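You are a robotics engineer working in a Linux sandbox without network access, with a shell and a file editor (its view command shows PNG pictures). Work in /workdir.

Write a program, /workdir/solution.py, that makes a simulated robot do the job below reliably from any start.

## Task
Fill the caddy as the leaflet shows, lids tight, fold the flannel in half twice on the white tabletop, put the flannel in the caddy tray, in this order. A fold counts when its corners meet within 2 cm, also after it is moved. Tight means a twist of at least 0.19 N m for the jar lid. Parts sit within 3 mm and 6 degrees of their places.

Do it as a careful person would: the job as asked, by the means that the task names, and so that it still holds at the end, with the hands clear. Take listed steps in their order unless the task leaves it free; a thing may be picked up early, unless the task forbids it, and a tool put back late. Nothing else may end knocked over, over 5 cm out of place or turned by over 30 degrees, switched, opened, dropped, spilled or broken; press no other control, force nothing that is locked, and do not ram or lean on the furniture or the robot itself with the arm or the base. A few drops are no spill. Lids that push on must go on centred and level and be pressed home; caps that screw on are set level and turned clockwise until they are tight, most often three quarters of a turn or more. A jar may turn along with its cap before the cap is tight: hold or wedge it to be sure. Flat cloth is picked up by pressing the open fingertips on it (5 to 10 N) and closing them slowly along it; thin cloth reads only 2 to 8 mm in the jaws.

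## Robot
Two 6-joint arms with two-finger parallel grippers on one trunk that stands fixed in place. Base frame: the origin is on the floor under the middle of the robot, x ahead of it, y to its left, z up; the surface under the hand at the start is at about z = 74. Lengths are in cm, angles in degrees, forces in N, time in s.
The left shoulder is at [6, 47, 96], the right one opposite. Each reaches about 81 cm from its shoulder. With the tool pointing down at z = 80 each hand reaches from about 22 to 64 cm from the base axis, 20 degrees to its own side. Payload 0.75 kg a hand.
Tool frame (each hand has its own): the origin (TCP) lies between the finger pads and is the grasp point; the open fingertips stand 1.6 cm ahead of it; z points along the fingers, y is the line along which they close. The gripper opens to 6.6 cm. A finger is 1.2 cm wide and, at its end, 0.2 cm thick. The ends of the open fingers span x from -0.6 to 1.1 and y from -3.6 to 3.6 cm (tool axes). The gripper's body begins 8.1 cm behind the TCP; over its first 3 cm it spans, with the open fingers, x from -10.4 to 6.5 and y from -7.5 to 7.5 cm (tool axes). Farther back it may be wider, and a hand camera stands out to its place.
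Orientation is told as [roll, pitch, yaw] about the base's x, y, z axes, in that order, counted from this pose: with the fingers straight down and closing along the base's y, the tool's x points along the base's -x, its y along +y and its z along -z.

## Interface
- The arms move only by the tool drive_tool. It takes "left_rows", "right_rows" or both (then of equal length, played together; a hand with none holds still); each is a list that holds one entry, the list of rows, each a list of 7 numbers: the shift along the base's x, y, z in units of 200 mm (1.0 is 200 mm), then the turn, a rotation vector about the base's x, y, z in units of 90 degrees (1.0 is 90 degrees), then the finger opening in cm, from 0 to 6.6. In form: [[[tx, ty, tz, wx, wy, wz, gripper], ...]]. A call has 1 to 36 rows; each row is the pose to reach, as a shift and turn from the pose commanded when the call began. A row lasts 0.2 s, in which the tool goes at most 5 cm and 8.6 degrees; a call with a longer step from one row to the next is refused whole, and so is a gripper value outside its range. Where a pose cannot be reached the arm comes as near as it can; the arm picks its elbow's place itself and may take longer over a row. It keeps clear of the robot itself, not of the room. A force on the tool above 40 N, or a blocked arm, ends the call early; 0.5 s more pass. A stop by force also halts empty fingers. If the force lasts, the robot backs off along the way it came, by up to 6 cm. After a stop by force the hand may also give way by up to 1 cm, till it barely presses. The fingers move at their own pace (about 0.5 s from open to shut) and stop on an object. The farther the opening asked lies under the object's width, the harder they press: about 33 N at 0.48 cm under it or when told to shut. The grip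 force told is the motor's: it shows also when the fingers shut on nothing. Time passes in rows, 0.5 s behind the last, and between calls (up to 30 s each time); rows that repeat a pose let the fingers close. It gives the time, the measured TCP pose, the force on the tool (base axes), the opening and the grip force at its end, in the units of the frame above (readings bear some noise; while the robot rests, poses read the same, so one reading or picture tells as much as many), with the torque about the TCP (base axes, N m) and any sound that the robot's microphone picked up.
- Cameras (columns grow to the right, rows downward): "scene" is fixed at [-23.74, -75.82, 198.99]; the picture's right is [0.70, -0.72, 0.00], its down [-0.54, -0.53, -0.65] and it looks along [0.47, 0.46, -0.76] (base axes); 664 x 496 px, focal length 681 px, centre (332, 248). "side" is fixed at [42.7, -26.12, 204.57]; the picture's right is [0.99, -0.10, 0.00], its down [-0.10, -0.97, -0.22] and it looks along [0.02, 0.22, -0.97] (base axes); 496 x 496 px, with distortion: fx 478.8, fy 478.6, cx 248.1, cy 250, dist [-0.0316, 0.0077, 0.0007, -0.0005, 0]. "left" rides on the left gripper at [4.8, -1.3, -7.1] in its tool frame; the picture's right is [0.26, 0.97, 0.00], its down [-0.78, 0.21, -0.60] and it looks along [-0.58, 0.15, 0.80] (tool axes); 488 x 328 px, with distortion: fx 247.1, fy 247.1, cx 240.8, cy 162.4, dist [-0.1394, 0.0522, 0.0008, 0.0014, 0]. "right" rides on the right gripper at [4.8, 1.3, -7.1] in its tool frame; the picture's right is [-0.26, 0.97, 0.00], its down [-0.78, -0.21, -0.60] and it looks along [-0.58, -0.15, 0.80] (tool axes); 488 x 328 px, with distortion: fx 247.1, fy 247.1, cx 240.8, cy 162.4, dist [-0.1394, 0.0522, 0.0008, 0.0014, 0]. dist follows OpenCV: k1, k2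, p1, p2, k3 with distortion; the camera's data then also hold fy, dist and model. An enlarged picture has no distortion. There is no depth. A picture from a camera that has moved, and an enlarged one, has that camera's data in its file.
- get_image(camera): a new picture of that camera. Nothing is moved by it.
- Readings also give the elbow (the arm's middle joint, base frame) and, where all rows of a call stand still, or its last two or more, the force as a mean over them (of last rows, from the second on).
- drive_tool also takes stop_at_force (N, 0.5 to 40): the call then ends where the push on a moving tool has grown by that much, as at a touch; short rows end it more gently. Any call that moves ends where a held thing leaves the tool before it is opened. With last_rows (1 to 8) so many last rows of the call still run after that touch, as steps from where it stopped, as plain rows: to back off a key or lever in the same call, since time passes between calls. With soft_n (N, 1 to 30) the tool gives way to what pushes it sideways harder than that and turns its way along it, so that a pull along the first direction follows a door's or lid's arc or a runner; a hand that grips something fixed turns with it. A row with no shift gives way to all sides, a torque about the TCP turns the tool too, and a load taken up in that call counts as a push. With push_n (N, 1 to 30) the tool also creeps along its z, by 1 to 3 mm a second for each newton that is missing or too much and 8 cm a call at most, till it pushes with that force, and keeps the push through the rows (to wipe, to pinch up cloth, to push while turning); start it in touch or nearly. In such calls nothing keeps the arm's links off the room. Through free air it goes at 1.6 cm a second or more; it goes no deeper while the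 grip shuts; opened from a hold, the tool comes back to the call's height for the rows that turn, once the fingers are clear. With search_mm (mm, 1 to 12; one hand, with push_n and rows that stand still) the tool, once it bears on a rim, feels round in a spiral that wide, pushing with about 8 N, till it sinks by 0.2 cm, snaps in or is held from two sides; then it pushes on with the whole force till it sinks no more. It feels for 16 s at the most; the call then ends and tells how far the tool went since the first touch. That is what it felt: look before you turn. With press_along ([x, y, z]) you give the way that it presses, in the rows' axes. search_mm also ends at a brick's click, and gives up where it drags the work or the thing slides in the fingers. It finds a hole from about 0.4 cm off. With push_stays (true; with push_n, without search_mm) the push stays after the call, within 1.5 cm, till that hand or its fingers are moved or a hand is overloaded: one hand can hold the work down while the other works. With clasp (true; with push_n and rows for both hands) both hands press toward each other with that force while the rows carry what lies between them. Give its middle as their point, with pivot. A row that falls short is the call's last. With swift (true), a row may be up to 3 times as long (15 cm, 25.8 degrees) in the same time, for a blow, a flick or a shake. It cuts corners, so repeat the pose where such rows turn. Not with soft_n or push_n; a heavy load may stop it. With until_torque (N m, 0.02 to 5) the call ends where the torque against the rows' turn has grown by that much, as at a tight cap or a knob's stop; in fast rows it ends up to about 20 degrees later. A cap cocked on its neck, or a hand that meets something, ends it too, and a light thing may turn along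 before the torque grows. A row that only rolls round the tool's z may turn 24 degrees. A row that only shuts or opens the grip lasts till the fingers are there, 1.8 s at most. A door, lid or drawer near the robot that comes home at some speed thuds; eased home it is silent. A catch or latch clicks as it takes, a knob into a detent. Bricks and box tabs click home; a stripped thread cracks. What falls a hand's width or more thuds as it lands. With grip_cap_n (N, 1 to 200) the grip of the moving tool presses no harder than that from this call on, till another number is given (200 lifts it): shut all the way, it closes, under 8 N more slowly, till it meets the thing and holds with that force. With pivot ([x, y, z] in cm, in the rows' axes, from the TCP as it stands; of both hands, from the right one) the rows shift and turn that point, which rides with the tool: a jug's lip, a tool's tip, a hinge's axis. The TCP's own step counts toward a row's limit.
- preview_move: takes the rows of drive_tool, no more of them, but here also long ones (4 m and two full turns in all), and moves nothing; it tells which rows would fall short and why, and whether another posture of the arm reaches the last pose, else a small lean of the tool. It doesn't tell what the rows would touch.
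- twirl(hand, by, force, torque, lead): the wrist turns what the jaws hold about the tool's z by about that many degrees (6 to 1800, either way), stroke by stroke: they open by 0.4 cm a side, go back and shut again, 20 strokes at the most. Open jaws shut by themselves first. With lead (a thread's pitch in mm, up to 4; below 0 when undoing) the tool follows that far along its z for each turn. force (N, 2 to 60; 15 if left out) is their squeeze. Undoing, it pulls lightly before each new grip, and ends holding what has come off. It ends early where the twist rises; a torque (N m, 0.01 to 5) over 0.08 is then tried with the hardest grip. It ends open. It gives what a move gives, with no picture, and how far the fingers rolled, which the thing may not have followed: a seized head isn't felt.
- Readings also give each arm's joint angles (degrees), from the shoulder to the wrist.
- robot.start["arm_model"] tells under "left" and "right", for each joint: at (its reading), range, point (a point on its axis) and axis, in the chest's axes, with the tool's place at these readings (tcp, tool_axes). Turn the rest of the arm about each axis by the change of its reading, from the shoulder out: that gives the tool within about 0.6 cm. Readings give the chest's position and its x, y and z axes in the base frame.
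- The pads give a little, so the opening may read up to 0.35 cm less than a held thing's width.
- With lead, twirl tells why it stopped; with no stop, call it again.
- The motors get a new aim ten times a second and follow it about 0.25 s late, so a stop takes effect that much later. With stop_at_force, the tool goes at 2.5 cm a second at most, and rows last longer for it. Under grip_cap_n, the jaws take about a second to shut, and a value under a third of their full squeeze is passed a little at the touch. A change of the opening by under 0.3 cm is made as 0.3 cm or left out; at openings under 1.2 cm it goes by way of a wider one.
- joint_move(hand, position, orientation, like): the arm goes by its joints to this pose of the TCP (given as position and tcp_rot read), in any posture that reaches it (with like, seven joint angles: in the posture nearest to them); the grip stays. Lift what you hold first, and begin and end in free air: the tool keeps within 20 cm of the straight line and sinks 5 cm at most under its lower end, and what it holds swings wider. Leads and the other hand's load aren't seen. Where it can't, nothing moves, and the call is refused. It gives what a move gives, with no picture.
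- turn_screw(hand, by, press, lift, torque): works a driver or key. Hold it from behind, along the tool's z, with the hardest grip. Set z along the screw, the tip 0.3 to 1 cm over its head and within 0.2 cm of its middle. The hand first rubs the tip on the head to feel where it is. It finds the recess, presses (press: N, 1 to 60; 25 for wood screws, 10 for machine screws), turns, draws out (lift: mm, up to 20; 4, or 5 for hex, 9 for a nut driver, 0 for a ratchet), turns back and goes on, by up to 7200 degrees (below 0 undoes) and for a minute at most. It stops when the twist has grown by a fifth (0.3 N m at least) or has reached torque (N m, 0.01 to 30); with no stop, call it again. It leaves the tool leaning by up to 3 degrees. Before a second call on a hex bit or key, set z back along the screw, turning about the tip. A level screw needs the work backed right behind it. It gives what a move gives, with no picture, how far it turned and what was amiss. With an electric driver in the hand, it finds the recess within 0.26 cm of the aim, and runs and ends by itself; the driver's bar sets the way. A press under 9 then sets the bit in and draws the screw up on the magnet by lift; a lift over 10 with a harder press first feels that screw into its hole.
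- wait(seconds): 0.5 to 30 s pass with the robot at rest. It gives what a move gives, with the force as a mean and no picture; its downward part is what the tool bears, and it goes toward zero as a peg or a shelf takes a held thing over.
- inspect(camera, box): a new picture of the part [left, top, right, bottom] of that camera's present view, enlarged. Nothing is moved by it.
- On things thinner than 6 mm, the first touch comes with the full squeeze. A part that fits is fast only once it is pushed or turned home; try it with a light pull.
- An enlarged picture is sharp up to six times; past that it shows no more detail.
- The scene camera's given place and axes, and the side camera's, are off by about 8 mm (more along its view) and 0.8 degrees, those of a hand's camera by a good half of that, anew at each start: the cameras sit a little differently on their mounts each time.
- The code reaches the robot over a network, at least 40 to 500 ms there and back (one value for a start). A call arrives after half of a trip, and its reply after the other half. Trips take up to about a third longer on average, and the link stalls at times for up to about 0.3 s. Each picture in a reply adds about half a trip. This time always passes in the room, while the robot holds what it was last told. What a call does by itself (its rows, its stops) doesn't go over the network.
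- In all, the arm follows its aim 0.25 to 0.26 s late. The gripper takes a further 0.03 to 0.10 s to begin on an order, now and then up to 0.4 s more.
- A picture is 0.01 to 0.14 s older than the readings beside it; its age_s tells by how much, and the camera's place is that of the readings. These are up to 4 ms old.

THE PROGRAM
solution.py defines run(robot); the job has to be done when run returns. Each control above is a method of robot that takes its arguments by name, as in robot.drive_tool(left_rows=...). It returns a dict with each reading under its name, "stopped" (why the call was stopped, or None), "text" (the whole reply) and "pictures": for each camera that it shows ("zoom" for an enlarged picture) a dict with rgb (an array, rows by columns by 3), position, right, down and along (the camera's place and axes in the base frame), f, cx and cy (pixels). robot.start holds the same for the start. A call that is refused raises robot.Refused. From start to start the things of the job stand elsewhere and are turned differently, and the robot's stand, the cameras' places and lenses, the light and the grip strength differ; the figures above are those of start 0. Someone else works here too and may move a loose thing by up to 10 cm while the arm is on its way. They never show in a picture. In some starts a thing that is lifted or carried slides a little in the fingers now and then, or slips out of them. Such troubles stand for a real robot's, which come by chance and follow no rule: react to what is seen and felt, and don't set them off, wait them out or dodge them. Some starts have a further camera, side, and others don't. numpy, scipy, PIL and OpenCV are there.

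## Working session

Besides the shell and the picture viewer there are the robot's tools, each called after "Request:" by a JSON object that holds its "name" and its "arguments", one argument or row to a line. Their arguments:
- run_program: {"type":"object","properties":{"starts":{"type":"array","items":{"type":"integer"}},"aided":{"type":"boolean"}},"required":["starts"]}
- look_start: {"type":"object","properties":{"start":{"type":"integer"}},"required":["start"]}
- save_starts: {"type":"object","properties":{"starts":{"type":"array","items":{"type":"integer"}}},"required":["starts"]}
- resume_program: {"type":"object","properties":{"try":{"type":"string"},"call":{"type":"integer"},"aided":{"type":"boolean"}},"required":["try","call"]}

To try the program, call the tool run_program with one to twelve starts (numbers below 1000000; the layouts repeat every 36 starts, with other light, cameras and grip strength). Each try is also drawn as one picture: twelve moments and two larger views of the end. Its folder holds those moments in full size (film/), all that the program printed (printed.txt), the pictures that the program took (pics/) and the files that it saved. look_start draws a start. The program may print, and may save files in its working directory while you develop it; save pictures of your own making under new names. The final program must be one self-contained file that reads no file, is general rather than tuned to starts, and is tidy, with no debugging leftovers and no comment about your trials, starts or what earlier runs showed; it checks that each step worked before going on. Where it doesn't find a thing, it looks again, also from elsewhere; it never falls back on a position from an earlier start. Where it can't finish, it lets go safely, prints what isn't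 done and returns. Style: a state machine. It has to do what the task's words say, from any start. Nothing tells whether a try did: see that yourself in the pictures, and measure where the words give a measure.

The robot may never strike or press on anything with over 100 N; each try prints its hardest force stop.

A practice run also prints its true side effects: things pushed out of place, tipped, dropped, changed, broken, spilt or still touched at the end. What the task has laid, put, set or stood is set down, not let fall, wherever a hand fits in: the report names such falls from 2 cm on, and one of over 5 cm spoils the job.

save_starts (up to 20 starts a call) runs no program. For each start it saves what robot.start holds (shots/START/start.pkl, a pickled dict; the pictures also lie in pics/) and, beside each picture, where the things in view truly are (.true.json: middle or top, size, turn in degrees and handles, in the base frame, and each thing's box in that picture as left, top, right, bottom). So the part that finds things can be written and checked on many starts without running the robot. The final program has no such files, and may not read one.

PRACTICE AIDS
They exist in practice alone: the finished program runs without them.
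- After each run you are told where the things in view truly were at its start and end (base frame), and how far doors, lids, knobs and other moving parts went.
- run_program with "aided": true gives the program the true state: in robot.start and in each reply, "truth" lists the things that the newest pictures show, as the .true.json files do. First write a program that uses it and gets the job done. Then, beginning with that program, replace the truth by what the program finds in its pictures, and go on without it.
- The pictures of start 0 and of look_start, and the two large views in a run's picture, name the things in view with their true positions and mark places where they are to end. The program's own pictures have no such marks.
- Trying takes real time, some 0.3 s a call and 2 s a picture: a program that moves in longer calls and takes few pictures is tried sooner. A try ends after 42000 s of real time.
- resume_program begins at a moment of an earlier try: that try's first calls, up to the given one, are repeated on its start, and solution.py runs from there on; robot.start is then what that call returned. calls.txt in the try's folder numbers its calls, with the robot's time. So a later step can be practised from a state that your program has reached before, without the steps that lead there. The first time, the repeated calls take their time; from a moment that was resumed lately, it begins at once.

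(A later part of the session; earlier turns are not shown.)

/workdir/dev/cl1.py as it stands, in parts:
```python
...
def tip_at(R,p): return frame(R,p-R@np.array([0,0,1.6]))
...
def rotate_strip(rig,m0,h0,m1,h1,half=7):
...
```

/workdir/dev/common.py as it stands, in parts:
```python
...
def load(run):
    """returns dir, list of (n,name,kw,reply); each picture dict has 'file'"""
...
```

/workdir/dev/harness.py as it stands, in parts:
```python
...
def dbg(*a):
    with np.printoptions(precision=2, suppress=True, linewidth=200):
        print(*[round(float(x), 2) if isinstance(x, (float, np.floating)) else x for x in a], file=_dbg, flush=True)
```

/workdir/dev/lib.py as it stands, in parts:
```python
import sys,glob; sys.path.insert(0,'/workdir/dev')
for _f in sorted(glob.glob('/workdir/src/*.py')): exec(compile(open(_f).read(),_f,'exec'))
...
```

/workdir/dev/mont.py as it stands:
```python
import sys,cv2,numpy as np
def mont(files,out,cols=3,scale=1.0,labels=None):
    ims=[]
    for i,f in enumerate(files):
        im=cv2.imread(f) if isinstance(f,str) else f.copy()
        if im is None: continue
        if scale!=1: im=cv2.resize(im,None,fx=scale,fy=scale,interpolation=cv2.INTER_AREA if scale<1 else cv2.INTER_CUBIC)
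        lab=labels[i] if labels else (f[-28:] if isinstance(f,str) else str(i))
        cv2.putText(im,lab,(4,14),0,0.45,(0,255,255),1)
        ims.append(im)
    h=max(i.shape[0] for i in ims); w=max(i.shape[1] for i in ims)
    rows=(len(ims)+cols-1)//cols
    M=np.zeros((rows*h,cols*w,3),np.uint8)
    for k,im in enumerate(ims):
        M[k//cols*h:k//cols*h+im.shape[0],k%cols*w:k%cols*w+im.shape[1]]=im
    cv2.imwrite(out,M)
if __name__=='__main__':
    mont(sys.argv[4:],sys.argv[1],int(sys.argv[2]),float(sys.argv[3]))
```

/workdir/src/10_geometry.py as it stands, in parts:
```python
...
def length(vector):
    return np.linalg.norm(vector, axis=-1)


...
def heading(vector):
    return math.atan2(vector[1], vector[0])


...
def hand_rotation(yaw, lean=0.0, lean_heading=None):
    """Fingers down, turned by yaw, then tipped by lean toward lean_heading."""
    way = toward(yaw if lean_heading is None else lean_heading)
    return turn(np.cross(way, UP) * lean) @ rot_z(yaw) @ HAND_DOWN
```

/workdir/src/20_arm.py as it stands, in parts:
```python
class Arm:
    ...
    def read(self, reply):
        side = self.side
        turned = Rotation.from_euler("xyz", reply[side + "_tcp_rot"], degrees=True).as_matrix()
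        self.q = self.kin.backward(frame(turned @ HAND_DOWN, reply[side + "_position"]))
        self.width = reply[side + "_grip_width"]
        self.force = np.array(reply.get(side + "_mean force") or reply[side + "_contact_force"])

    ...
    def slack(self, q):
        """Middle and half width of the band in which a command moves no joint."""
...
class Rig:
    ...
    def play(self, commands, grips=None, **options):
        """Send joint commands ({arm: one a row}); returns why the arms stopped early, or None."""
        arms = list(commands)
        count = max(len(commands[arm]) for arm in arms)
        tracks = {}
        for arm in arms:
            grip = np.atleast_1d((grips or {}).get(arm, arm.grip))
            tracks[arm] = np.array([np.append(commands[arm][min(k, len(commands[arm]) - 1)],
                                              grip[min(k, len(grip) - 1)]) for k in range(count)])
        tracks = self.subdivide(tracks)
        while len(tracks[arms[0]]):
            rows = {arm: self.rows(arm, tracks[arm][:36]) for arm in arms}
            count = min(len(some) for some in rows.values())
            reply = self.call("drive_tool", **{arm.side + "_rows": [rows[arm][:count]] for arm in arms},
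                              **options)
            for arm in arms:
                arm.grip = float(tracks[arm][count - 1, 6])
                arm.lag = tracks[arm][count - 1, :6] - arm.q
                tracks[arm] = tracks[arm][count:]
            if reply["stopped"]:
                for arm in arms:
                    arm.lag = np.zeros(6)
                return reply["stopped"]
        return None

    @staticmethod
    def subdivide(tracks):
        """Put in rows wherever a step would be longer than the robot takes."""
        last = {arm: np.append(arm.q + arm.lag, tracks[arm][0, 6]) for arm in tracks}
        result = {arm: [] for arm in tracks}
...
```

```bash
cd /workdir; cat dev/harness.py dev/calib0.py dev/cl0.py dev/cl1.py dev/exp17.py dev/mk.sh dev/sum.sh dev/common.py; cat runs/024_start33/debug.txt; tail -8 runs/024_start33/calls.txt | cut -c1-300
```

```text
# ---- development harness (never part of the final program) ----
import pickle as _pk, time as _tm, os as _os
class Logged:
    def __init__(self, robot):
        self._r = robot; self.start = robot.start; self.Refused = robot.Refused
        self.n = 0; self.truth = {}
        self._f = open('log.pkl', 'wb')
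        self._put('start', {}, robot.start)
    def _put(self, name, kw, r):
        d = {k: v for k, v in r.items() if k != 'pictures'}
        d['pictures'] = {c: {k: v for k, v in p.items() if k != 'rgb'} for c, p in r.get('pictures', {}).items()}
        for t in r.get('truth') or []: self.truth[t['name']] = t
        _pk.dump((self.n, name, kw, d), self._f); self._f.flush()
    def __getattr__(self, name):
        fn = getattr(self._r, name)
        def call(**kw):
            self.n += 1
            try: r = fn(**kw)
            except self.Refused as e:
                self._put(name, kw, {'refused': str(e)}); raise
            self._put(name, kw, r)
            return r
        return call
_dbg = open('debug.txt', 'w')
def dbg(*a):
    with np.printoptions(precision=2, suppress=True, linewidth=200):
        print(*[round(float(x), 2) if isinstance(x, (float, np.floating)) else x for x in a], file=_dbg, flush=True)
def park(rig,arm):
    p=(24,-76,102) if arm.side=='right' else (32,42,104); p=np.array(p,float)
    rig.move(arm,frame(hand_rotation(arm.bearing(p)),p),pace=4.5)
def calibrate(rig,eyes,sides=('left','right')):
    park(rig,rig.right)
    sc,pose=search_caddy(eyes.look('scene')); dbg('caddy',sc,table_values(pose)); eyes.stands.append(table_values(pose))
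    for arm in rig.arms:
        if arm.side not in sides: continue
        for k,pose in enumerate(calibration_poses(arm,eyes.caddy,8)):
            rig.move(arm,pose,pace=4.5); v=eyes.look(arm.side,carry(eyes.caddy,[0,0,2]),21+(5 if k<2 else 0))
            fit=sight_caddy(v,eyes.caddy,9 if k<2 else 5)
            if fit.support>.5 and fit.count>60: eyes.note(arm,v,fit); r=eyes.adjust()
            dbg(arm.side,k,arm.place,fit.support,fit.count,r.max(),eyes.stands[-1])
        if arm is rig.left: park(rig,arm)
    dbg(r); dbg(eyes.errors.reshape(2,12))
def cached_calibration(robot,rig,eyes):
    key='/workdir/cache/'+'_'.join(str(v) for v in robot.start['left_position']+robot.start['right_position'])
    if _os.path.exists(key):
        eyes.errors,eyes.stands,eyes.sightings=_pk.load(open(key,'rb')); eyes.sightings=[Sighting(*s) for s in eyes.sightings]
        for arm,errors in zip(rig.arms,eyes.errors.reshape(2,12)): arm.zero,arm.mount=np.radians(errors[:6]),arm.given_mount@nudge(errors[6:])
    else:
        calibrate(rig,eyes); _pk.dump((eyes.errors,eyes.stands,[tuple(s) for s in eyes.sightings]),open(key,'wb'))
def counter():
    f='/workdir/cache/count'; import fcntl
    with open(f,'a+') as h:
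        fcntl.flock(h,fcntl.LOCK_EX); h.seek(0); n=len(h.read()); h.write('x')
    return n
def edge_at(view,p,inward):
    s=np.arange(-4,4,.05); P=at_height(p,74.1)+s[:,None]*inward
    m=sample(view.material('purple'),view.project(P))>.5
    return P[np.argmax(m)]
def tip_pose(R,p):
    low=max((R@np.array([x,0,1.6]))[2]*-1 for x in (-.6,.6))
    o=np.array(p,float)-R@np.array([0,0,1.6]); o[2]=p[2]+low
    return frame(R,o)
COMPL=np.radians([0.14,0.14,0.11,0.42,0.40,0.4])
def pressed(arm,q,force):
    return q+COMPL*arm.kin.torques(q,-force*UP,carry(arm.pose_at(q),[0,0,1.6]))
def save(name,view,scale=1):
    cv2.imwrite(name+'.jpg',(np.clip(view.image,0,1.1)**.8/1.08*255).astype(np.uint8)[:,:,::-1])
def corners_true(robot,eyes):
    T=robot.truth; c=T['caddy']; M=eyes.caddy@inverse(table_pose(*c['centre'][:2],c['yaw']))
    return carry(M,T['flannel']['own_corners'])
def both(rig,goals,pace=3.5,grip=None):
    rig.follow({a:a.route(g if isinstance(g,list) else [g],pace) for a,g in goals.items()},None if grip is None else {a:grip for a in goals})
def press_on(rig,paths,F):
    cmd={a:[pressed(a,c,F) for c in a.commands(p)] for a,p in paths.items()}
    s=rig.play(cmd)
    if s: dbg('STOP',s)
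def pinch(rig,spec,w,F=7):
    both(rig,{a:[tip_pose(R,g+5*UP),tip_pose(R,g+1.5*UP)] for a,(R,g) in spec.items()},grip=w)
    both(rig,{a:tip_pose(R,g+.3*UP) for a,(R,g) in spec.items()},pace=1)
    press_on(rig,{a:a.line(tip_pose(R,g),1.0) for a,(R,g) in spec.items()},F)
    dbg('pressed',*[a.place-tip_pose(*spec[a])[:3,3] for a in spec],*[a.force for a in spec])
    s=rig.play({a:[a.q+a.lag]*9 for a in spec},{a:np.linspace(w,0,7)[1:] for a in spec}); dbg('width',s,*[a.width for a in spec])
def arc(a,b,h,n):
    t=np.linspace(0,1,n+1)[1:]; s=(1-np.cos(np.pi*t))/2
    return a+(b-a)*s[:,None]+h*(1-np.abs(2*s-1)**1.5)[:,None]*UP
def shot(robot,eyes,name,at,r=22):
    save(name+'_a',eyes.look('scene',at,r)); C=corners_true(robot,eyes); dbg(name,C.ravel(),robot.truth['flannel'].get('lies_open')); return C
def away(rig):
    both(rig,{a:[shifted(a.pose,8*UP),frame(hand_rotation(a.bearing(p)),p)] for a,p in ((rig.left,np.array([32,38,100.])),(rig.right,np.array([24,-76,102.])))})
def drag(robot,rig,eyes,x=23.9,y=1.0):
    L,Rr=rig.left,rig.right; eyes.look('scene'); C=corners_true(robot,eyes)
    lean=math.radians(10); RS={L:hand_rotation(-math.pi/2,lean),Rr:hand_rotation(math.pi/2,lean)}
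    along=unit(at_height(C[0]-C[1],0)); inward=np.cross(along,UP); W=28.8
    a={L:at_height(C[0]+3*inward-2.5*along,74.2),Rr:at_height(C[1]+3*inward+2.5*along,74.2)}
    b={L:np.array([x+3,y+W/2-2.5,74.2]),Rr:np.array([x+3,y+2.5-W/2,74.2])}
    both(rig,{k:[tip_pose(RS[k],a[k]+12*UP),tip_pose(RS[k],a[k]+1*UP)] for k in a},grip=2.0)
    press_on(rig,{k:k.line(tip_pose(RS[k],a[k]),1.0) for k in a},5)
    press_on(rig,{k:[k.joints_for(tip_pose(RS[k],p)) for p in np.linspace(a[k],b[k],14)] for k in a},5)
    both(rig,{k:tip_pose(RS[k],b[k]+3*UP) for k in a},1.5)
    eyes.look('scene'); return corners_true(robot,eyes)
def pinch2(rig,spec,w,F=7,out=.7,still=1.0):
    """spec: arm -> (R, edge point, outward)"""
    g={a:at_height(e+(out-w/2)*o,74.15) for a,(R,e,o) in spec.items()}; RS={a:spec[a][0] for a in spec}
    both(rig,{a:[tip_pose(RS[a],g[a]+6*UP),tip_pose(RS[a],g[a]+1.8*UP)] for a in spec},grip=w)
    both(rig,{a:tip_pose(RS[a],g[a]+.5*UP) for a in spec},pace=1)
    press_on(rig,{a:a.line(tip_pose(RS[a],g[a]),1.0) for a in spec},F)
    n=8; end={a:g[a]-still*w/2*spec[a][2] for a in spec}
    cmd={a:[pressed(a,c,F) for c in a.commands([a.joints_for(tip_pose(RS[a],p)) for p in np.linspace(g[a],end[a],n+1)[1:]])] for a in spec}
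    s=rig.play({a:c+c[-1:]*2 for a,c in cmd.items()},{a:np.linspace(w,0,n+1)[1:] for a in spec})
    if s: press_on(rig,{a:a.line(tip_pose(RS[a],end[a]),1.0,least=4) for a in spec},F)
    dbg('width',(s or '')[:40],*[a.width for a in spec],*[carry(a.pose,[0,0,1.6])-end[a] for a in spec])
    return end
def peek(robot,eyes,name,at,r=15):
    save(name,eyes.look('side' if 'side' in eyes.fixed else 'scene',at,r)); eyes.look('scene'); C=corners_true(robot,eyes); dbg(name,C.ravel(),robot.truth['flannel'].get('lies_open')); return C
def spread(C): return max(length(a-b) for a in C for b in C)
def pinch3(rig,spec,w,F=7,z=74.15,n=8):
    """spec: arm -> (R, centre point)"""
    g={a:at_height(spec[a][1],z) for a in spec}; RS={a:spec[a][0] for a in spec}
    both(rig,{a:[tip_pose(RS[a],g[a]+6*UP),tip_pose(RS[a],g[a]+2.2*UP)] for a in spec},grip=w)
    both(rig,{a:tip_pose(RS[a],g[a]+.7*UP) for a in spec},pace=1)
    press_on(rig,{a:a.line(tip_pose(RS[a],g[a]),1.0) for a in spec},F); z0=[a.place-tip_pose(RS[a],g[a])[:3,3] for a in spec]
    s=rig.play({a:[a.q+a.lag]*(n+3) for a in spec},{a:np.linspace(w,0,n+1)[1:] for a in spec})
    if s: press_on(rig,{a:a.line(tip_pose(RS[a],g[a]),1.0,least=4) for a in spec},F)
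    dbg('width',(s or '')[:40],*[a.width for a in spec],*z0,*[a.place-tip_pose(RS[a],g[a])[:3,3] for a in spec])
    return g
def lay_path(end,d,hang,run,h,n=22):
    """tips' path that ends at end (+h) after running along d"""
    u=np.linspace(0,1,n)[:,None]
    return end-run*d*(1-u)+UP*(h+(hang-h)*np.sqrt(np.clip(1-u**2,0,1))*.5+(hang-h)*(1-u)*.5)
def tips(rig,RS,P): rig.follow({k:[k.joints_for(tip_pose(RS[k],p)) for p in P[k]] for k in P})
X,Y=np.eye(3)[:2]
def truec(robot,eyes):
    eyes.look('scene'); T=robot.truth
    if not hasattr(eyes,'M'):
        c=[t for t in robot.start['truth'] if t['name']=='caddy'][0]; eyes.M=eyes.caddy@inverse(table_pose(*c['centre'][:2],c['yaw']))
    return carry(eyes.M,T['flannel']['own_corners'])
def fold1(robot,rig,eyes,xend=29,yend=2):
    L,Rr=rig.left,rig.right
    C=drag(robot,rig,eyes,27); lean=math.radians(14)
    along=unit(at_height(C[3]+C[0]-C[2]-C[1],0)); sd=4
    RS={L:hand_rotation(heading(-along),lean),Rr:hand_rotation(heading(along),lean)}
    e={L:(C[3]+C[0])/2-sd*along,Rr:(C[2]+C[1])/2+sd*along}; half=length(e[L]-e[Rr])/2
    both(rig,{k:[shifted(k.pose,6*UP),tip_pose(RS[k],e[k]+8*UP)] for k in e})
    a=pinch3(rig,{k:(RS[k],e[k]) for k in e},4.2)
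    both(rig,{k:tip_pose(RS[k],a[k]+16*UP) for k in e},1.5)
    RS={L:hand_rotation(-math.pi/2,lean),Rr:hand_rotation(math.pi/2,lean)}
    P={k:lay_path(np.array([xend,yend+s*half,74.15]),-X,14,15,.7) for k,s in ((L,1),(Rr,-1))}
    both(rig,{k:tip_pose(RS[k],P[k][0]+UP) for k in e},1.5); tips(rig,RS,P)
    rig.play({k:[k.q+k.lag]*4 for k in a},{k:[1,2,3,4] for k in a})
    both(rig,{k:shifted(k.pose,4*UP-X) for k in a},1.5); away(rig)
    C=truec(robot,eyes); dbg('GAP1',C[3]-C[0],C[2]-C[1]); return C
def pinch4(rig,eyes,arm,R,g,w,F,fade=None,step=.6,name=None,z=74.3):
    g=at_height(g,z)
    rig.move(arm,tip_pose(R,g+6*UP),tip_pose(R,g+2.2*UP),grip=w); rig.move(arm,tip_pose(R,g+.9*UP),pace=1)
    cs=arm.commands(arm.line(tip_pose(R,g),1.0)); rig.play({arm:[pressed(arm,c,F) for c in cs]}); c=cs[-1]
    log=[]; stages=[w,.66*w,.33*w,0] if name else [w,0]
    for k,(a,b) in enumerate(zip(stages,stages[1:])):
        ws=np.linspace(a,b,math.ceil((a-b)/step)+1)[1:]
        Fs=[F if fade is None else np.interp(x,[1.0,2.5],[fade,F]) for x in ws]
        s=rig.play({arm:[pressed(arm,c,f) for f in Fs+Fs[-1:]*(2 if b==0 else 0)]},{arm:ws})
        if s:
            log.append('stop%.1f'%arm.width); arm.grip=arm.width
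            ws=np.linspace(arm.width,b,4)[1:]; rig.play({arm:[pressed(arm,c,Fs[-1])]*5},{arm:ws})
        log.append('%.2f/%.2f'%(arm.width,(arm.place-tip_pose(R,g)[:3,3])[2]))
        if name: save(name+str(k),eyes.look(arm.side,g+UP,5))
    dbg('PINCH',*log); return g
def fold1b(robot,rig,eyes,xend=43,yend=2):
    L,Rr=rig.left,rig.right
    C=drag(robot,rig,eyes,27); lean=math.radians(14)
    along=unit(at_height(C[3]+C[0]-C[2]-C[1],0)); sd=3.3
    RS={L:hand_rotation(heading(-along),lean),Rr:hand_rotation(heading(along),lean)}
    e={L:(C[3]+C[0])/2-sd*along,Rr:(C[2]+C[1])/2+sd*along}; half=length(e[L]-e[Rr])/2
    both(rig,{k:[shifted(k.pose,6*UP),tip_pose(RS[k],e[k]+8*UP)] for k in e})
    a=pinch3(rig,{k:(RS[k],e[k]) for k in e},4.2)
    both(rig,{k:tip_pose(RS[k],a[k]+16*UP) for k in e},1.5)
    RS={L:hand_rotation(-math.pi/2,lean),Rr:hand_rotation(math.pi/2,lean)}
    P={k:lay_path(np.array([xend,yend+s*half,74.15]),X,14,15,.7) for k,s in ((L,1),(Rr,-1))}
    both(rig,{k:tip_pose(RS[k],P[k][0]+UP) for k in e},1.5); tips(rig,RS,P)
    rig.play({k:[k.q+k.lag]*4 for k in a},{k:[1,2,3,4] for k in a})
    both(rig,{k:shifted(k.pose,4*UP+X) for k in a},1.5); away(rig)
    C=truec(robot,eyes); dbg('GAP1',(C[3]-C[0])[:2],(C[2]-C[1])[:2]); return C
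def finger_pose(R,p,out,w):
    """pose with the tip of the finger on side 'out' at p"""
    s=np.sign(R[:,1]@out); return frame(R,p-R@np.array([0,s*(w/2+.1),1.6]))
def edge_grab(rig,eyes,arm,e,out,w,d,F,tilt=0,shut=0,name=None):
    yaw=wrap(heading(out)-math.pi/2); yaw=yaw if abs(yaw)<math.pi/2 else wrap(yaw+math.pi)
    R=hand_rotation(yaw,math.radians(tilt),heading(-out)); e=at_height(e,74.05)
    def P(x,h=0): return finger_pose(R,e+(x-d)*out+h*UP,out,x)
    rig.move(arm,P(w,7),P(w,2.4),grip=w); rig.move(arm,P(w,1),pace=1)
    press_on(rig,{arm:arm.line(P(w),1.0)},F); log=[]
    for k,(a,b) in enumerate(((w,w/2),(w/2,shut))):
        ws=np.linspace(a,b,math.ceil((a-b)/.5)+1)[1:]
        cs=[pressed(arm,c,F) for c in arm.commands([arm.joints_for(P(x)) for x in ws])]
        s=rig.play({arm:cs+cs[-1:]*2*k},{arm:ws})
        if s: log.append('stop'); rig.play({arm:cs[-1:]*4},{arm:b})
        log.append('%.2f'%arm.width)
        if name: save(name+str(k),eyes.look(arm.side,carry(arm.pose,[0,0,1]),5))
    return log
def scoop(rig,eyes,arm,e,out,lean=42,deep=2.5,F=4,name=None):
    yaw=wrap(heading(out)-math.pi/2); yaw=yaw if abs(yaw)<math.pi/2 else wrap(yaw+math.pi)
    B=rig.other(arm); hold=at_height(e-9*out,74.2); RB=hand_rotation(B.bearing(hold),math.radians(20))
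    rig.move(B,tip_pose(RB,hold+8*UP),tip_pose(RB,hold+1.5*UP),grip=1.5); press_on(rig,{B:B.line(tip_pose(RB,hold),1.0)},6)
    R=hand_rotation(yaw,math.radians(lean),heading(-out)); e=at_height(e,74.0); w=3.5
    def P(s,h=0,x=w): return finger_pose(R,e+s*out+h*UP,out,x)
    rig.move(arm,P(2,7),P(2,2),grip=w); rig.move(arm,P(2,.7),pace=1); press_on(rig,{arm:arm.line(P(2),1.0)},F)
    press_on(rig,{arm:arm.line(P(-deep),.5)},F)
    if name: save(name+'0',eyes.look(arm.side,carry(arm.pose,[0,0,1]),5))
    ws=np.linspace(w,0,8)[1:]; cs=[pressed(arm,c,F/2) for c in arm.commands([arm.joints_for(P(-deep,0,x)) for x in ws])]
    s=rig.play({arm:cs+cs[-1:]*2},{arm:ws})
    if s: rig.play({arm:cs[-1:]*4},{arm:0})
    if name: save(name+'1',eyes.look(arm.side,carry(arm.pose,[0,0,1]),5))
    rig.move(B,shifted(B.pose,5*UP),shifted(B.pose,12*UP+20*out*-1))
    return ['%.2f'%arm.width]
def tip(arm): return carry(arm.pose,[0,0,1.6])
def fold2(robot,rig,eyes,C,side=4.5,w=4.8,tilt=4,rel='a',k=0.0,h=1.1):
    L=rig.left; out=unit(at_height(C[0]+C[3]-C[1]-C[2],0)); fw=np.cross(out,UP)
    c=C[[0,3]]; e=c.mean(0)+side*fw; e=e+out*(max(c@out)-e@out)
    log=edge_grab(rig,eyes,L,e,out,w,w-.7,9,tilt); a=tip(L); R=L.pose[:3,:3]
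    D=truec(robot,eyes); hem=29.7-(a-D[[1,2]].mean(0))@out
    def target(D): return at_height(D[[1,2]].mean(0)+side*fw+(hem+k)*out,74+h)
    b=target(D); span=length((b-a)[:2]); P=arc(a,b+2.5*UP+1.5*out,.42*span,20)
    R=hand_rotation(heading(fw),math.radians(8),heading(-out))
    tips(rig,{L:R},{L:P[:7]}); E=truec(robot,eyes); lifted=E[[0,3],2]-74
    tips(rig,{L:R},{L:P[7:]}); E=truec(robot,eyes); b=target(E); save('s0',eyes.look('scene',b+5*out,12))
    if rel=='c': R=hand_rotation(heading(fw),math.radians(15),heading(out))
    rig.move(L,tip_pose(R,b),pace=1.2)
    rig.set_grip(L,4.0,4)
    if rel=='b': rig.move(L,tip_pose(R,b-(hem+3)*out+.1*UP),pace=1.2)
    rig.move(L,shifted(L.pose,4*UP-1*out),pace=1.5); away(rig)
    F=truec(robot,eyes); save('s1',eyes.look('scene',b+4*out+2*fw,12))
    dbg('FOLD2',*log,'hem',hem,'lift',lifted,'slid',(E-D)[1,:2],(F-E)[1,:2],'gap',(F[[2,0,3]]-F[1])[:,:2].ravel(),'z',F[:,2]-74,'SPREAD',spread(F))
    return F,out,fw
def carry_in(robot,rig,eyes,C,out,fw,side=4,w=5.6,tilt=8,F=9):
    A=rig.right; e=C.mean(0)+side*fw; e=e+out*(min(C@out)-e@out)
    log=edge_grab(rig,eyes,A,e,-out,w,w-.7,F,tilt,name='c'); a=tip(A); p0=A.pose
    mid=C.mean(0)+7.4*(out+fw); D=truec(robot,eyes)
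    rig.move(A,shifted(p0,6*UP+1*out),shifted(p0,20*UP+6*out),pace=1.5); D=truec(robot,eyes); hang=D[:,2]-tip(A)[2]; save('c2',eyes.look('scene',tip(A)-7*UP,13))
    T=robot.truth['caddy']; cad=eyes.M@table_pose(*T['centre'][:2],T['yaw']); tray=carry(cad,[0,4.6,.95]); d=cad[:3,1]
    rot=rot_z(wrap(heading(d)-heading(-out))); off=rot@at_height(e+3.2*out-mid,0); end=tray+off+1.3*UP
    R=rot@hand_rotation(heading(fw)); P=lay_path(end,unit(off),12,14,0)
    rig.move(A,frame(R,at_height(P[0],A.place[2])),pace=2.5); rig.move(A,tip_pose(R,P[0]),pace=1.5); tips(rig,{A:R},{A:P}); save('c3',eyes.look('scene',tray,14))
    rig.set_grip(A,3.0,4); rig.move(A,shifted(A.pose,5*UP),pace=1.5); away(rig); rig.move(A,frame(hand_rotation(1.2),(30,10,100)))
    eyes.look('scene'); save('c4',eyes.look('scene',tray,14)); G=np.array(robot.truth['flannel']['own_corners']); T=robot.truth['caddy']; cad=table_pose(*T['centre'][:2],T['yaw'])
    dbg('CARRY',*log,'hang',hang,'corner',carry(inverse(cad),G.mean(0))-[0,4.6,0],'mid',carry(inverse(cad),robot.truth['flannel']['centre'])-[0,4.6,0],'SPREAD',spread(G))
def square(robot,eyes):
    C=truec(robot,eyes); T=robot.truth['flannel']; O=carry(eyes.M,T['corners']); m=at_height(O.mean(0),74)
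    c=O[length(O-C.mean(0)).argmin()]; u=unit(at_height(m-c,0))
    return C,O,m,rot_z(math.pi/4)@u,rot_z(-math.pi/4)@u
def report(C,out,fw): return np.round(np.stack([(C-C[1])@fw,(C-C[1])@out,C[:,2]-74])[:,[2,0,3]],1).tolist()
def carry_test(robot,rig,eyes,kind,name,w=5.2,tilt=8):
    A=rig.left; C,O,m,out,fw=square(robot,eyes)
    d,side={'b':(out,-2.0*fw),'B':(out,2.0*fw),'c':(fw,-2*out),'e':(unit(out+fw),0*out)}[kind]
    e=m+side; e=e+d*(max(O@d)-e@d)
    log=edge_grab(rig,eyes,A,e,d,w,w-.7,9,tilt,name=name+'g'); a=tip(A); p0=A.pose; H=20 if kind=='e' else 15
    rig.move(A,shifted(p0,6*UP-1*d),shifted(p0,H*UP-6*d),pace=1.5); save(name+'h',eyes.look('scene',tip(A)-7*UP,13))
    off=at_height(a-m,0); end=np.array([37,9,75.2])+off; R=p0[:3,:3]
    P=lay_path(end,unit(off),H-3,H-1,0)
    rig.move(A,tip_pose(R,P[0]+2*UP),pace=1.5); tips(rig,{A:R},{A:P})
    rig.set_grip(A,3.5,4); rig.move(A,shifted(A.pose,5*UP),pace=1.5); away(rig)
    G,O,m,out,fw=square(robot,eyes); save(name+'z',eyes.look('scene',m,13))
    dbg('CARRY',kind,*log,report(G,out,fw),'SPREAD',spread(G))
def sweep(rig,fn,n):
    """fn(u)->{arm:pose}"""
    P=[fn(u) for u in (1-np.cos(np.linspace(0,np.pi,n+1)[1:]))/2]; rig.follow({a:[a.joints_for(p[a]) for p in P] for a in P[0]})
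def tip_at(R,p): return frame(R,p-R@np.array([0,0,1.6]))
def fold1c(robot,rig,eyes,xm=39.5,yend=10.5):
    L,Rr=rig.left,rig.right
    C=drag(robot,rig,eyes,27); lean=math.radians(14)
    along=unit(at_height(C[3]+C[0]-C[2]-C[1],0)); sd=3.3
    RS={L:hand_rotation(heading(-along),lean),Rr:hand_rotation(heading(along),lean)}
    e={L:(C[3]+C[0])/2-sd*along,Rr:(C[2]+C[1])/2+sd*along}; half=length(e[L]-e[Rr])/2
    both(rig,{k:[shifted(k.pose,6*UP),tip_pose(RS[k],e[k]+8*UP)] for k in e})
    a=pinch3(rig,{k:(RS[k],e[k]) for k in e},4.2)
    both(rig,{k:tip_pose(RS[k],a[k]+17*UP) for k in e},1.5); m0=(a[L]+a[Rr])/2+17*UP; h0=heading(along)
    P=lay_path(np.array([xm,yend,74.15]),Y,14,15,.7); m1=P[0]+2*UP
    def poses(m,h,u):
        ax=toward(h); tl=(1-u)*lean*-ax+u*math.radians(24)*toward(-.9); tr=(1-u)*lean*ax+u*math.radians(14)*toward(1.2)
        return {L:tip_at(hand_rotation(h-math.pi,length(tl),heading(tl)),m+half*ax),Rr:tip_at(hand_rotation(h,length(tr),heading(tr)),m-half*ax)}
    sweep(rig,lambda u:poses(m0+(m1-m0)*u,h0*(1-u),u),22)
    Q=[poses(p,0,1) for p in P]; rig.follow({k:[k.joints_for(q[k]) for q in Q] for k in a})
    rig.play({k:[k.q+k.lag]*4 for k in a},{k:[1,2,3,4] for k in a})
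    both(rig,{k:shifted(k.pose,4*UP+Y) for k in a},1.5); away(rig)
    C=truec(robot,eyes); dbg('GAP1',(C[3]-C[0])[:2],(C[2]-C[1])[:2]); return C
def scoop2(rig,eyes,arm,e,out,lean=35,deep=2.5,F=6,hold=7.5,pace=.5,name=None,push=False):
    yaw=wrap(heading(out)-math.pi/2); yaw=yaw if abs(yaw)<math.pi/2 else wrap(yaw+math.pi)
    B=rig.other(arm); hp=at_height(e-hold*out,74.1); RB=hand_rotation(yaw,math.radians(30),heading(out))
    R=hand_rotation(yaw,math.radians(lean),heading(-out)); e=at_height(e,74.0); w=3.0; s0=.6 if push else 1.5
    def P(s,h=0,x=w): return finger_pose(R,e+s*out+h*UP,out,x)
    rig.follow({B:B.route([tip_at(RB,hp+8*UP),tip_at(RB,hp+1.5*UP)],3.5),arm:arm.route([P(s0,7),P(s0,1.5)],3.5)},{B:.3,arm:w})
    rig.play({B:[pressed(B,c,6) for c in B.commands(B.line(tip_at(RB,hp),.8))],arm:[pressed(arm,c,F) for c in arm.commands(arm.line(P(s0),.8))]})
    if push: press_on(rig,{B:B.line(tip_at(RB,hp+(deep+s0)*out),pace)},6); end=s0
    else: press_on(rig,{arm:arm.line(P(-deep),pace)},F); end=-deep
    log=[(arm.place-P(end)[:3,3]).round(2).tolist()]
    if name: save(name+'0',eyes.look(arm.side,carry(arm.pose,[0,0,1]),5))
    ws=np.linspace(w,0,8)[1:]; cs=[pressed(arm,c,2) for c in arm.commands([arm.joints_for(P(end,0,x)) for x in ws])]
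    s=rig.play({arm:cs+cs[-1:]*2},{arm:ws})
    if s: rig.play({arm:cs[-1:]*4},{arm:0})
    if name: save(name+'1',eyes.look(arm.side,carry(arm.pose,[0,0,1]),5))
    rig.move(B,shifted(B.pose,5*UP-3*out),shifted(B.pose,14*UP-16*out))
    return log+['%.2f'%arm.width]
def hang_fold(rig,e,RS,w,F,end,d,z=74.15,h=.7,RS2=None,look=None):
    L,Rr=rig.left,rig.right; half=length(e[L]-e[Rr])/2
    both(rig,{k:[tip_pose(RS[k],e[k]+10*UP)] for k in e})
    a=pinch3(rig,{k:(RS[k],e[k]) for k in e},w,F,z)
    if look: look('a')
    both(rig,{k:tip_pose(RS[k],a[k]+16*UP) for k in e},1.5); RS=RS2 or RS
    if look: look('b')
    P={k:lay_path(at_height(end+s*half*Y,z),d,14,15,h) for k,s in ((L,1),(Rr,-1))}
    both(rig,{k:tip_pose(RS[k],P[k][0]+UP) for k in e},1.5); tips(rig,RS,P)
    rig.play({k:[k.q+k.lag]*4 for k in a},{k:[1,2,3,4] for k in a})
    both(rig,{k:shifted(k.pose,4*UP+d) for k in a},1.5)
def rotate_strip(rig,m0,h0,m1,h1,half=7):
    L,Rr=rig.left,rig.right
    def poses(u,up=0):
        m=at_height(m0+(m1-m0)*u,74.1+up); h=h0+(h1-h0)*u; ax=toward(h); r={}
        for k,s in ((L,1),(Rr,-1)):
            p=m+s*half*ax; t=math.radians(16)*unit(toward(k.bearing(p))-.6*s*ax)
            r[k]=tip_at(hand_rotation(h+(0 if s>0 else -math.pi),length(t),heading(t)),p)
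        return r
    both(rig,{k:[poses(0,10)[k],poses(0,1.5)[k]] for k in rig.arms},grip=.6)
    press_on(rig,{k:k.line(poses(0)[k],.8) for k in rig.arms},4)
    press_on(rig,{k:[k.joints_for(poses(u)[k]) for u in np.linspace(0,1,20)] for k in rig.arms},4)
    both(rig,{k:[poses(1,3)[k],poses(1,10)[k]] for k in rig.arms},2)
def carry2(robot,rig,eyes,kind,w=5.2,tilt=8,back=0,F=7):
    A=rig.right; C=truec(robot,eyes); O=carry(eyes.M,robot.truth['flannel']['corners']); m=at_height(O.mean(0),74); u=unit(at_height(O[length(O-C.mean(0)).argmin()]-m,0))
    d=u if kind=='diag' else rot_z(math.pi/4)@u
    e=C.mean(0)-(0 if kind=='diag' else 2.0)*(rot_z(-math.pi/4)@u); e=e+d*(max(C@d)-e@d)
    log=edge_grab(rig,eyes,A,e,d,w,w-.7,F,tilt,name='c'); a=tip(A); p0=A.pose
    rig.move(A,shifted(p0,6*UP-u),shifted(p0,22*UP-7*u),pace=1.5); D=truec(robot,eyes); hang=D[:,2]-tip(A)[2]; save('c2',eyes.look('scene',tip(A)-7*UP,13))
    T=robot.truth['caddy']; cad=eyes.M@table_pose(*T['centre'][:2],T['yaw']); tray=carry(cad,[0,4.6,.95]); v=unit(cad[:3,1]-cad[:3,0])
    rot=rot_z(wrap(heading(v)-heading(u))); off=rot@at_height(a-m,0); end=tray+off+1.0*UP
    R=rot@p0[:3,:3]; P=lay_path(end,v,13,18,0); R2=turn(np.cross(-rot@d,UP)*math.radians(back))@R
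    rig.move(A,frame(R,at_height(P[0],A.place[2])),pace=2.5); rig.move(A,tip_pose(R2,P[0]),pace=1.5); tips(rig,{A:R2},{A:P}); save('c3',eyes.look('scene',tray,14))
    rig.set_grip(A,3.0,4); rig.move(A,shifted(A.pose,5*UP+v),pace=1.5); rig.move(A,shifted(A.pose,10*UP),frame(hand_rotation(1.2),(30,10,100)))
    G=truec(robot,eyes); save('c4',eyes.look('scene',tray,14)); T=robot.truth['caddy']; cad=eyes.M@table_pose(*T['centre'][:2],T['yaw'])
    dbg('CARRY',*log,'hang',hang,'corners',(carry(inverse(cad),G)-[0,4.6,.95]).round(1).tolist(),'SPREAD',spread(G))
VAR=[(dict(sr=sr,w=w,F=F),c) for (sr,(w,F)),c in zip(__import__('itertools').product((2.0,3.2),((4.2,7),(4.2,4),(5,5))),[dict(kind='diag'),dict(kind='side'),dict(kind='diag',back=22)]*2)]
def run(robot):
    robot=Logged(robot); n=counter(); V,CV=VAR[n%6]
    rig=Rig(robot); eyes=Eyes(rig); cached_calibration(robot,rig,eyes); dbg('VAR',n,V,CV); L,Rr=rig.left,rig.right
    C=drag(robot,rig,eyes,27); lean=math.radians(14); along=unit(at_height(C[3]+C[0]-C[2]-C[1],0))
    both(rig,{k:shifted(k.pose,6*UP) for k in rig.arms})
    hang_fold(rig,{L:(C[3]+C[0])/2-3.3*along,Rr:(C[2]+C[1])/2+3.3*along},{L:hand_rotation(heading(-along),lean),Rr:hand_rotation(heading(along),lean)},4.2,7,np.array([32,3,0]),-X,RS2={L:hand_rotation(-math.pi/2,lean),Rr:hand_rotation(math.pi/2,lean)})
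    both(rig,{k:shifted(k.pose,6*UP) for k in rig.arms})
    C=truec(robot,eyes); dbg('GAP1',(C[3]-C[0])[:2],(C[2]-C[1])[:2]); along=unit(at_height(C[3]+C[0]-C[2]-C[1],0))
    rotate_strip(rig,C.mean(0)-7*np.cross(along,UP),heading(along),np.array([40,3,74]),0); away(rig)
    C=truec(robot,eyes); dbg('GAP1r',(C[3]-C[0])[:2],(C[2]-C[1])[:2]); save('s0',eyes.look('scene',np.array([40,3,74]),18))
    fw=unit(at_height(C[3]+C[0]-C[2]-C[1],0)); lf=np.cross(UP,fw); lean=math.radians(22)
    def look(t):
        D=truec(robot,eyes); dbg('MID',t,(D-C)@fw if t=='a' else D[:,2]-74); save('s'+t,eyes.look('scene',np.array([40,3,80]),16))
    hang_fold(rig,{L:C.mean(0)+11.5*lf,Rr:C.mean(0)+V['sr']*lf},{L:hand_rotation(heading(lf),lean,heading(-lf)),Rr:hand_rotation(heading(-lf),lean,heading(lf))},V['w'],V['F'],np.array([43,2,0]),X,74.25,.9,look=look)
    away(rig); C=truec(robot,eyes); save('s1',eyes.look('scene',np.array([37,2,74]),12)); dbg('FOLD2',report(C,Y,X),'SPREAD',spread(C))
    carry2(robot,rig,eyes,**CV)
#!/bin/bash
cd /workdir; rm -f cache/count; cat src/*.py dev/harness.py dev/calib0.py dev/cl0.py dev/cl1.py "$@" > solution.py; python3 -m py_compile solution.py && echo ok
#!/bin/bash
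# usage: sum.sh RUN pattern
cd /workdir; for d in $(ls -d runs/$1_*); do echo -n "${d#runs/*start}: "; grep -E "$2" $d/debug.txt | tr -s ' ' | tr '\n' '|' | sed "s/'//g"; echo; done | sort -k3 -n
import json,glob,pickle,numpy as np,cv2
def truth(s):
    T={}
    for f in glob.glob(f'/workdir/shots/{s}/pics/*.true.json'):
        for t in json.load(open(f))['things']: T[t['name']]=t
    return T
def start(s): return pickle.load(open(f'/workdir/shots/{s}/start.pkl','rb'))

import os
def load(run):
    """returns dir, list of (n,name,kw,reply); each picture dict has 'file'"""
    d=sorted(glob.glob(f'/workdir/runs/{run}'))[0] if not str(run).startswith('/') else run
    L=[]
    with open(d+'/log.pkl','rb') as f:
        while True:
            try: L.append(pickle.load(f))
            except (EOFError,pickle.UnpicklingError): break
    files=sorted(glob.glob(d+'/pics/*.png'),key=lambda f:int(os.path.basename(f).split('_')[0]))
    by={}
    for f in files: by.setdefault(os.path.basename(f)[:-4].split('_')[1],[]).append(f)
    for e in L:
        for c,p in e[3].get('pictures',{}).items():
            if by.get(c): p['file']=by[c].pop(0)
    return d,L
def picture(e,cam=None):
    r=e[3]; cam=cam or list(r['pictures'])[0]
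    p=dict(r['pictures'][cam]); p['rgb']=cv2.imread(p['file'])[:,:,::-1].copy()
    return p
def truths(L):
    T={}
    for e in L:
        for t in e[3].get('truth') or []: T[t['name']]=t
    return T
VAR 4 {'sr': 3.2, 'w': 4.2, 'F': 4} {'kind': 'side'}
width  0.2 0.2 [-0.07  0.02  0.05] [-0.15  0.02 -0.07] [ 0.12 -0.1   0.03] [ 0.19  0.07 -0.09]
GAP1 [ 0.7 -0. ] [0.6 0.1]
16 32.6 s drive_tool
17 34.0 s drive_tool
18 35.2 s drive_tool
19 35.3 s get_image
20 42.0 s drive_tool
21 43.9 s drive_tool
22 45.1 s drive_tool
23 47.3 s drive_tool
```

```bash
cd /workdir; python3 - <<'E'
import sys; sys.path.insert(0,'dev')
from common import *
d,L=load('024_start33')
for e in L[-4:]:
    print(e[0],e[1],{k:(len(v[0]) if isinstance(v,list) else v) for k,v in e[2].items()}, e[3].get('stopped'), e[3].get('refused'))
print(L[-2][3]['text'])
E
```

```text
21 drive_tool {'left_rows': 7, 'right_rows': 7} None None
22 drive_tool {'left_rows': 3, 'right_rows': 3} None None
23 drive_tool {'left_rows': 20, 'right_rows': 20} None None
24 drive_tool {'left_rows': 4, 'right_rows': 4} None row 1 steps farther than a row can; nothing moved
t: 47.3
left_position: [41.61, 8.85, 75.69]
left_tcp_rot: [-11.7, 9.9, 55.1]
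left_contact_force: [-8.4, 6.8, 9.7]
left_moment: [-0.11, -0.16, 0.0]
left_grip_width: 0.56
left_grasp_force: 0.6
left_joint angles: [44.0, 42.3, 0.0, 87.6, 12.7, 37.6, 90.8]
left_elbow: [23.69, 29.9, 114.21]
right_position: [34.45, -3.34, 75.51]
right_tcp_rot: [2.4, 16.1, -116.9]
right_contact_force: [-0.4, -2.1, 0.3]
right_moment: [0.2, -0.22, 0.06]
right_grip_width: 0.57
right_grasp_force: 0.1
right_joint angles: [57.2, 41.0, 0.0, 90.9, -1.5, 31.8, 175.6]
right_elbow: [19.1, -26.71, 114.71]
right hand out of reach, approached as far as the arm can: row 8 (row 8: joint 6 at its end (1 is at the shoulder); short by 0.7 cm and 3.0 degrees)
left joints allow a turn about the tool's z of: [260.0, -80.0]
right joints allow a turn about the tool's z of: [0.0, -350.0]
chest position: [-0.02, -0.01, 96.0]
chest axes: [[1.0, 0.0, 0.0002], [0.0, 1.0, 0.0], [-0.0002, 0.0, 1.0]]
```

```bash
cd /workdir
python3 - <<'E'
import re
p='src/20_arm.py'; s=open(p).read()
s=s.replace('''                return reply["stopped"]
        return None
''','''                return reply["stopped"]
            if "out of reach" in reply["text"]:
                for arm in arms:
                    arm.lag = arm.slack(arm.q)[0]
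                return "a hand is out of reach"
        return None
''')
open(p,'w').write(s)
p='dev/cl1.py'; s=open(p).read()
s=s.replace("r[k]=tip_at(hand_rotation(h+(0 if s>0 else -math.pi),length(t),heading(t)),p)","r[k]=tip_at(hand_rotation(h,length(t),heading(t)),p)").replace("def rotate_strip(rig,m0,h0,m1,h1,half=7)","def rotate_strip(rig,m0,h0,m1,h1,half=9)")
open(p,'w').write(s)
p='dev/exp17.py'; s=open(p).read()
s=s.replace("def run(robot):","def main(robot):")
open(p,'w').write(s)
open('dev/harness.py','a').write('''
def run(robot):
    import traceback
    try: main(robot)
    except Exception: dbg('CRASH',traceback.format_exc()[-700:])
''')
E
grep -h -o "[^ ]* hand [a-z ]*," -r runs/*/printed.txt | sort | uniq -c | head; python3 - <<'E'
import sys; sys.path.insert(0,'/workdir/dev')
from common import *
import collections,re
c=collections.Counter()
for d in glob.glob('/workdir/runs/0*'):
    if not os.path.exists(d+'/log.pkl'): continue
    try: _,L=load(d)
    except Exception as e: continue
    for e in L:
        for l in e[3].get('text','').split('\n'):
            k=re.sub(r'-?[\d.]+','#',l)[:110]
            if not re.match(r'(left|right)_|t:|chest|.*joints allow',k): c[k]+=1
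for k,v in c.most_common(25): print(v,k)
E
dev/mk.sh dev/exp17.py
```

```text
1079 taken
764 # times; it has an f, cx and cy of its own
255 stops so far: #, the hardest at # N
24 stopped in row # (left hand): the held thing left the tool; the commanded pose is now the measured one
18 stopped in row # (right hand): the held thing left the tool; the commanded pose is now the measured one
16 right hand out of reach, approached as far as the arm can: row # (row #: joint # at its end (# is at the shoul
12 left hand out of reach, approached as far as the arm can: row # (row #: joint # at its end (# is at the should
10 stopped in row # (left hand): the force on the tool passed its limit at # N (the readings are from after the s
9 right hand out of reach, approached as far as the arm can: row # (row #: the arm is stretched; short by # cm a
8 stopped in row # (right hand): the force on the tool passed its limit at # N (the readings are from after the 
6 
2 left hand out of reach, approached as far as the arm can: row # (row #: the arm is stretched; short by # cm an
1 the left forearm leant on something, up to # N
1 stops so far: #
1 stopped in row # (left hand): the arm was blocked; the commanded pose is now the measured one
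ok
```

Request:
{"name": "run_program", "arguments": {
  "starts": [33],
  "aided": true
}}

```text
start 33: the program ran to its end; ended at 151 s after 66 calls; force stops 0; side effects: none; picture: runs/025_start33/film.png
truly, at the start (base frame, cm): caddy middle [46.9, -31.0, 75.5], turned 70.0 degrees; soaking jar middle [32.6, 28.0, 76.8], turned -9.0 degrees; ring sieve middle [32.9, 40.0, 76.3], turned 20.0 degrees; silver wash bottle middle [48.6, 54.4, 78.5], turned 135.0 degrees; eye loupe middle [44.2, 34.2, 76.2], turned -122.0 degrees; ring brush middle [26.3, 32.2, 78.5], turned -59.0 degrees; jar lid middle [54.0, 41.6, 74.7], turned 42.0 degrees; bottle cap middle [50.0, 23.3, 75.0], turned -127.0 degrees; flannel middle [47.0, 6.3, 74.2], its own corners [[30.8, 19.1, 74.1], [33.7, -9.3, 74.3], [63.2, -6.6, 74.1], [60.5, 21.9, 74.1]], 97% lying open; white tabletop top [56.2, 7.5, 74.0], turned -90.0 degrees; caddy tray top [42.6, -29.5, 74.8], turned 70.0 degrees
truly, at the end (base frame, cm): caddy middle [46.9, -31.0, 75.5], turned 70.0 degrees; soaking jar middle [32.6, 28.0, 76.8], turned -9.0 degrees; ring sieve middle [32.9, 40.0, 76.3], turned 20.0 degrees; silver wash bottle middle [48.6, 54.4, 78.5], turned 135.0 degrees; eye loupe middle [44.2, 34.2, 76.2], turned -122.0 degrees; ring brush middle [26.3, 32.2, 78.5], turned -59.0 degrees; jar lid middle [54.0, 41.6, 74.7], turned 42.0 degrees; bottle cap middle [50.0, 23.3, 75.0], turned -127.0 degrees; flannel middle [44.0, -27.8, 76.0], its own corners [[35.7, -32.1, 74.9], [35.7, -32.4, 74.9], [34.6, -33.1, 75.5], [38.9, -20.4, 74.9]], 25% lying open; white tabletop top [56.2, 7.5, 74.0], turned -90.0 degrees; caddy tray top [42.6, -29.5, 74.8], turned 70.0 degrees
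```

```bash
cd /workdir; cat runs/025_start33/debug.txt; ls runs/025_start33/*.jpg; cd runs/025_start33; python3 ../../dev/mont.py ../../view/m.png 4 0.6 s0.jpg sa.jpg sb.jpg s1.jpg c0.jpg c2.jpg c3.jpg c4.jpg
```

```text
VAR 0 {'sr': 2.0, 'w': 4.2, 'F': 7} {'kind': 'diag'}
width  0.2 0.2 [-0.08  0.    0.05] [-0.01  0.1  -0.07] [ 0.17 -0.07  0.04] [ 0.17  0.11 -0.11]
GAP1 [ 0.9  -0.11] [ 0.4 -0. ]
GAP1r [-0.11 -1.  ] [-0.1 -0.4]
width  0.53 0.46 [-0.09  0.13 -0.23] [-0.31 -0.24 -0.34] [ 0.15 -0.03 -0.23] [-0.11 -0.15 -0.37]
MID a [-1.11  1.02  1.02 -1.11]
MID b [2.8 2.8 3.1 3.5]
FOLD2 [[-0.1, 0.3, 1.7], [-0.5, 0.4, -0.1], [0.4, 0.1, 0.1]] SPREAD 1.87
CARRY 2.46 0.34 hang [  0.49   0.59   0.99 -22.01] corners [[-4.9, 5.5, -0.0], [-5.1, 5.4, -0.0], [-6.2, 6.2, 0.6], [7.2, 6.5, -0.0]] SPREAD 13.42
runs/025_start33/c0.jpg
runs/025_start33/c1.jpg
runs/025_start33/c2.jpg
runs/025_start33/c3.jpg
runs/025_start33/c4.jpg
runs/025_start33/s0.jpg
runs/025_start33/s1.jpg
runs/025_start33/sa.jpg
runs/025_start33/sb.jpg
```

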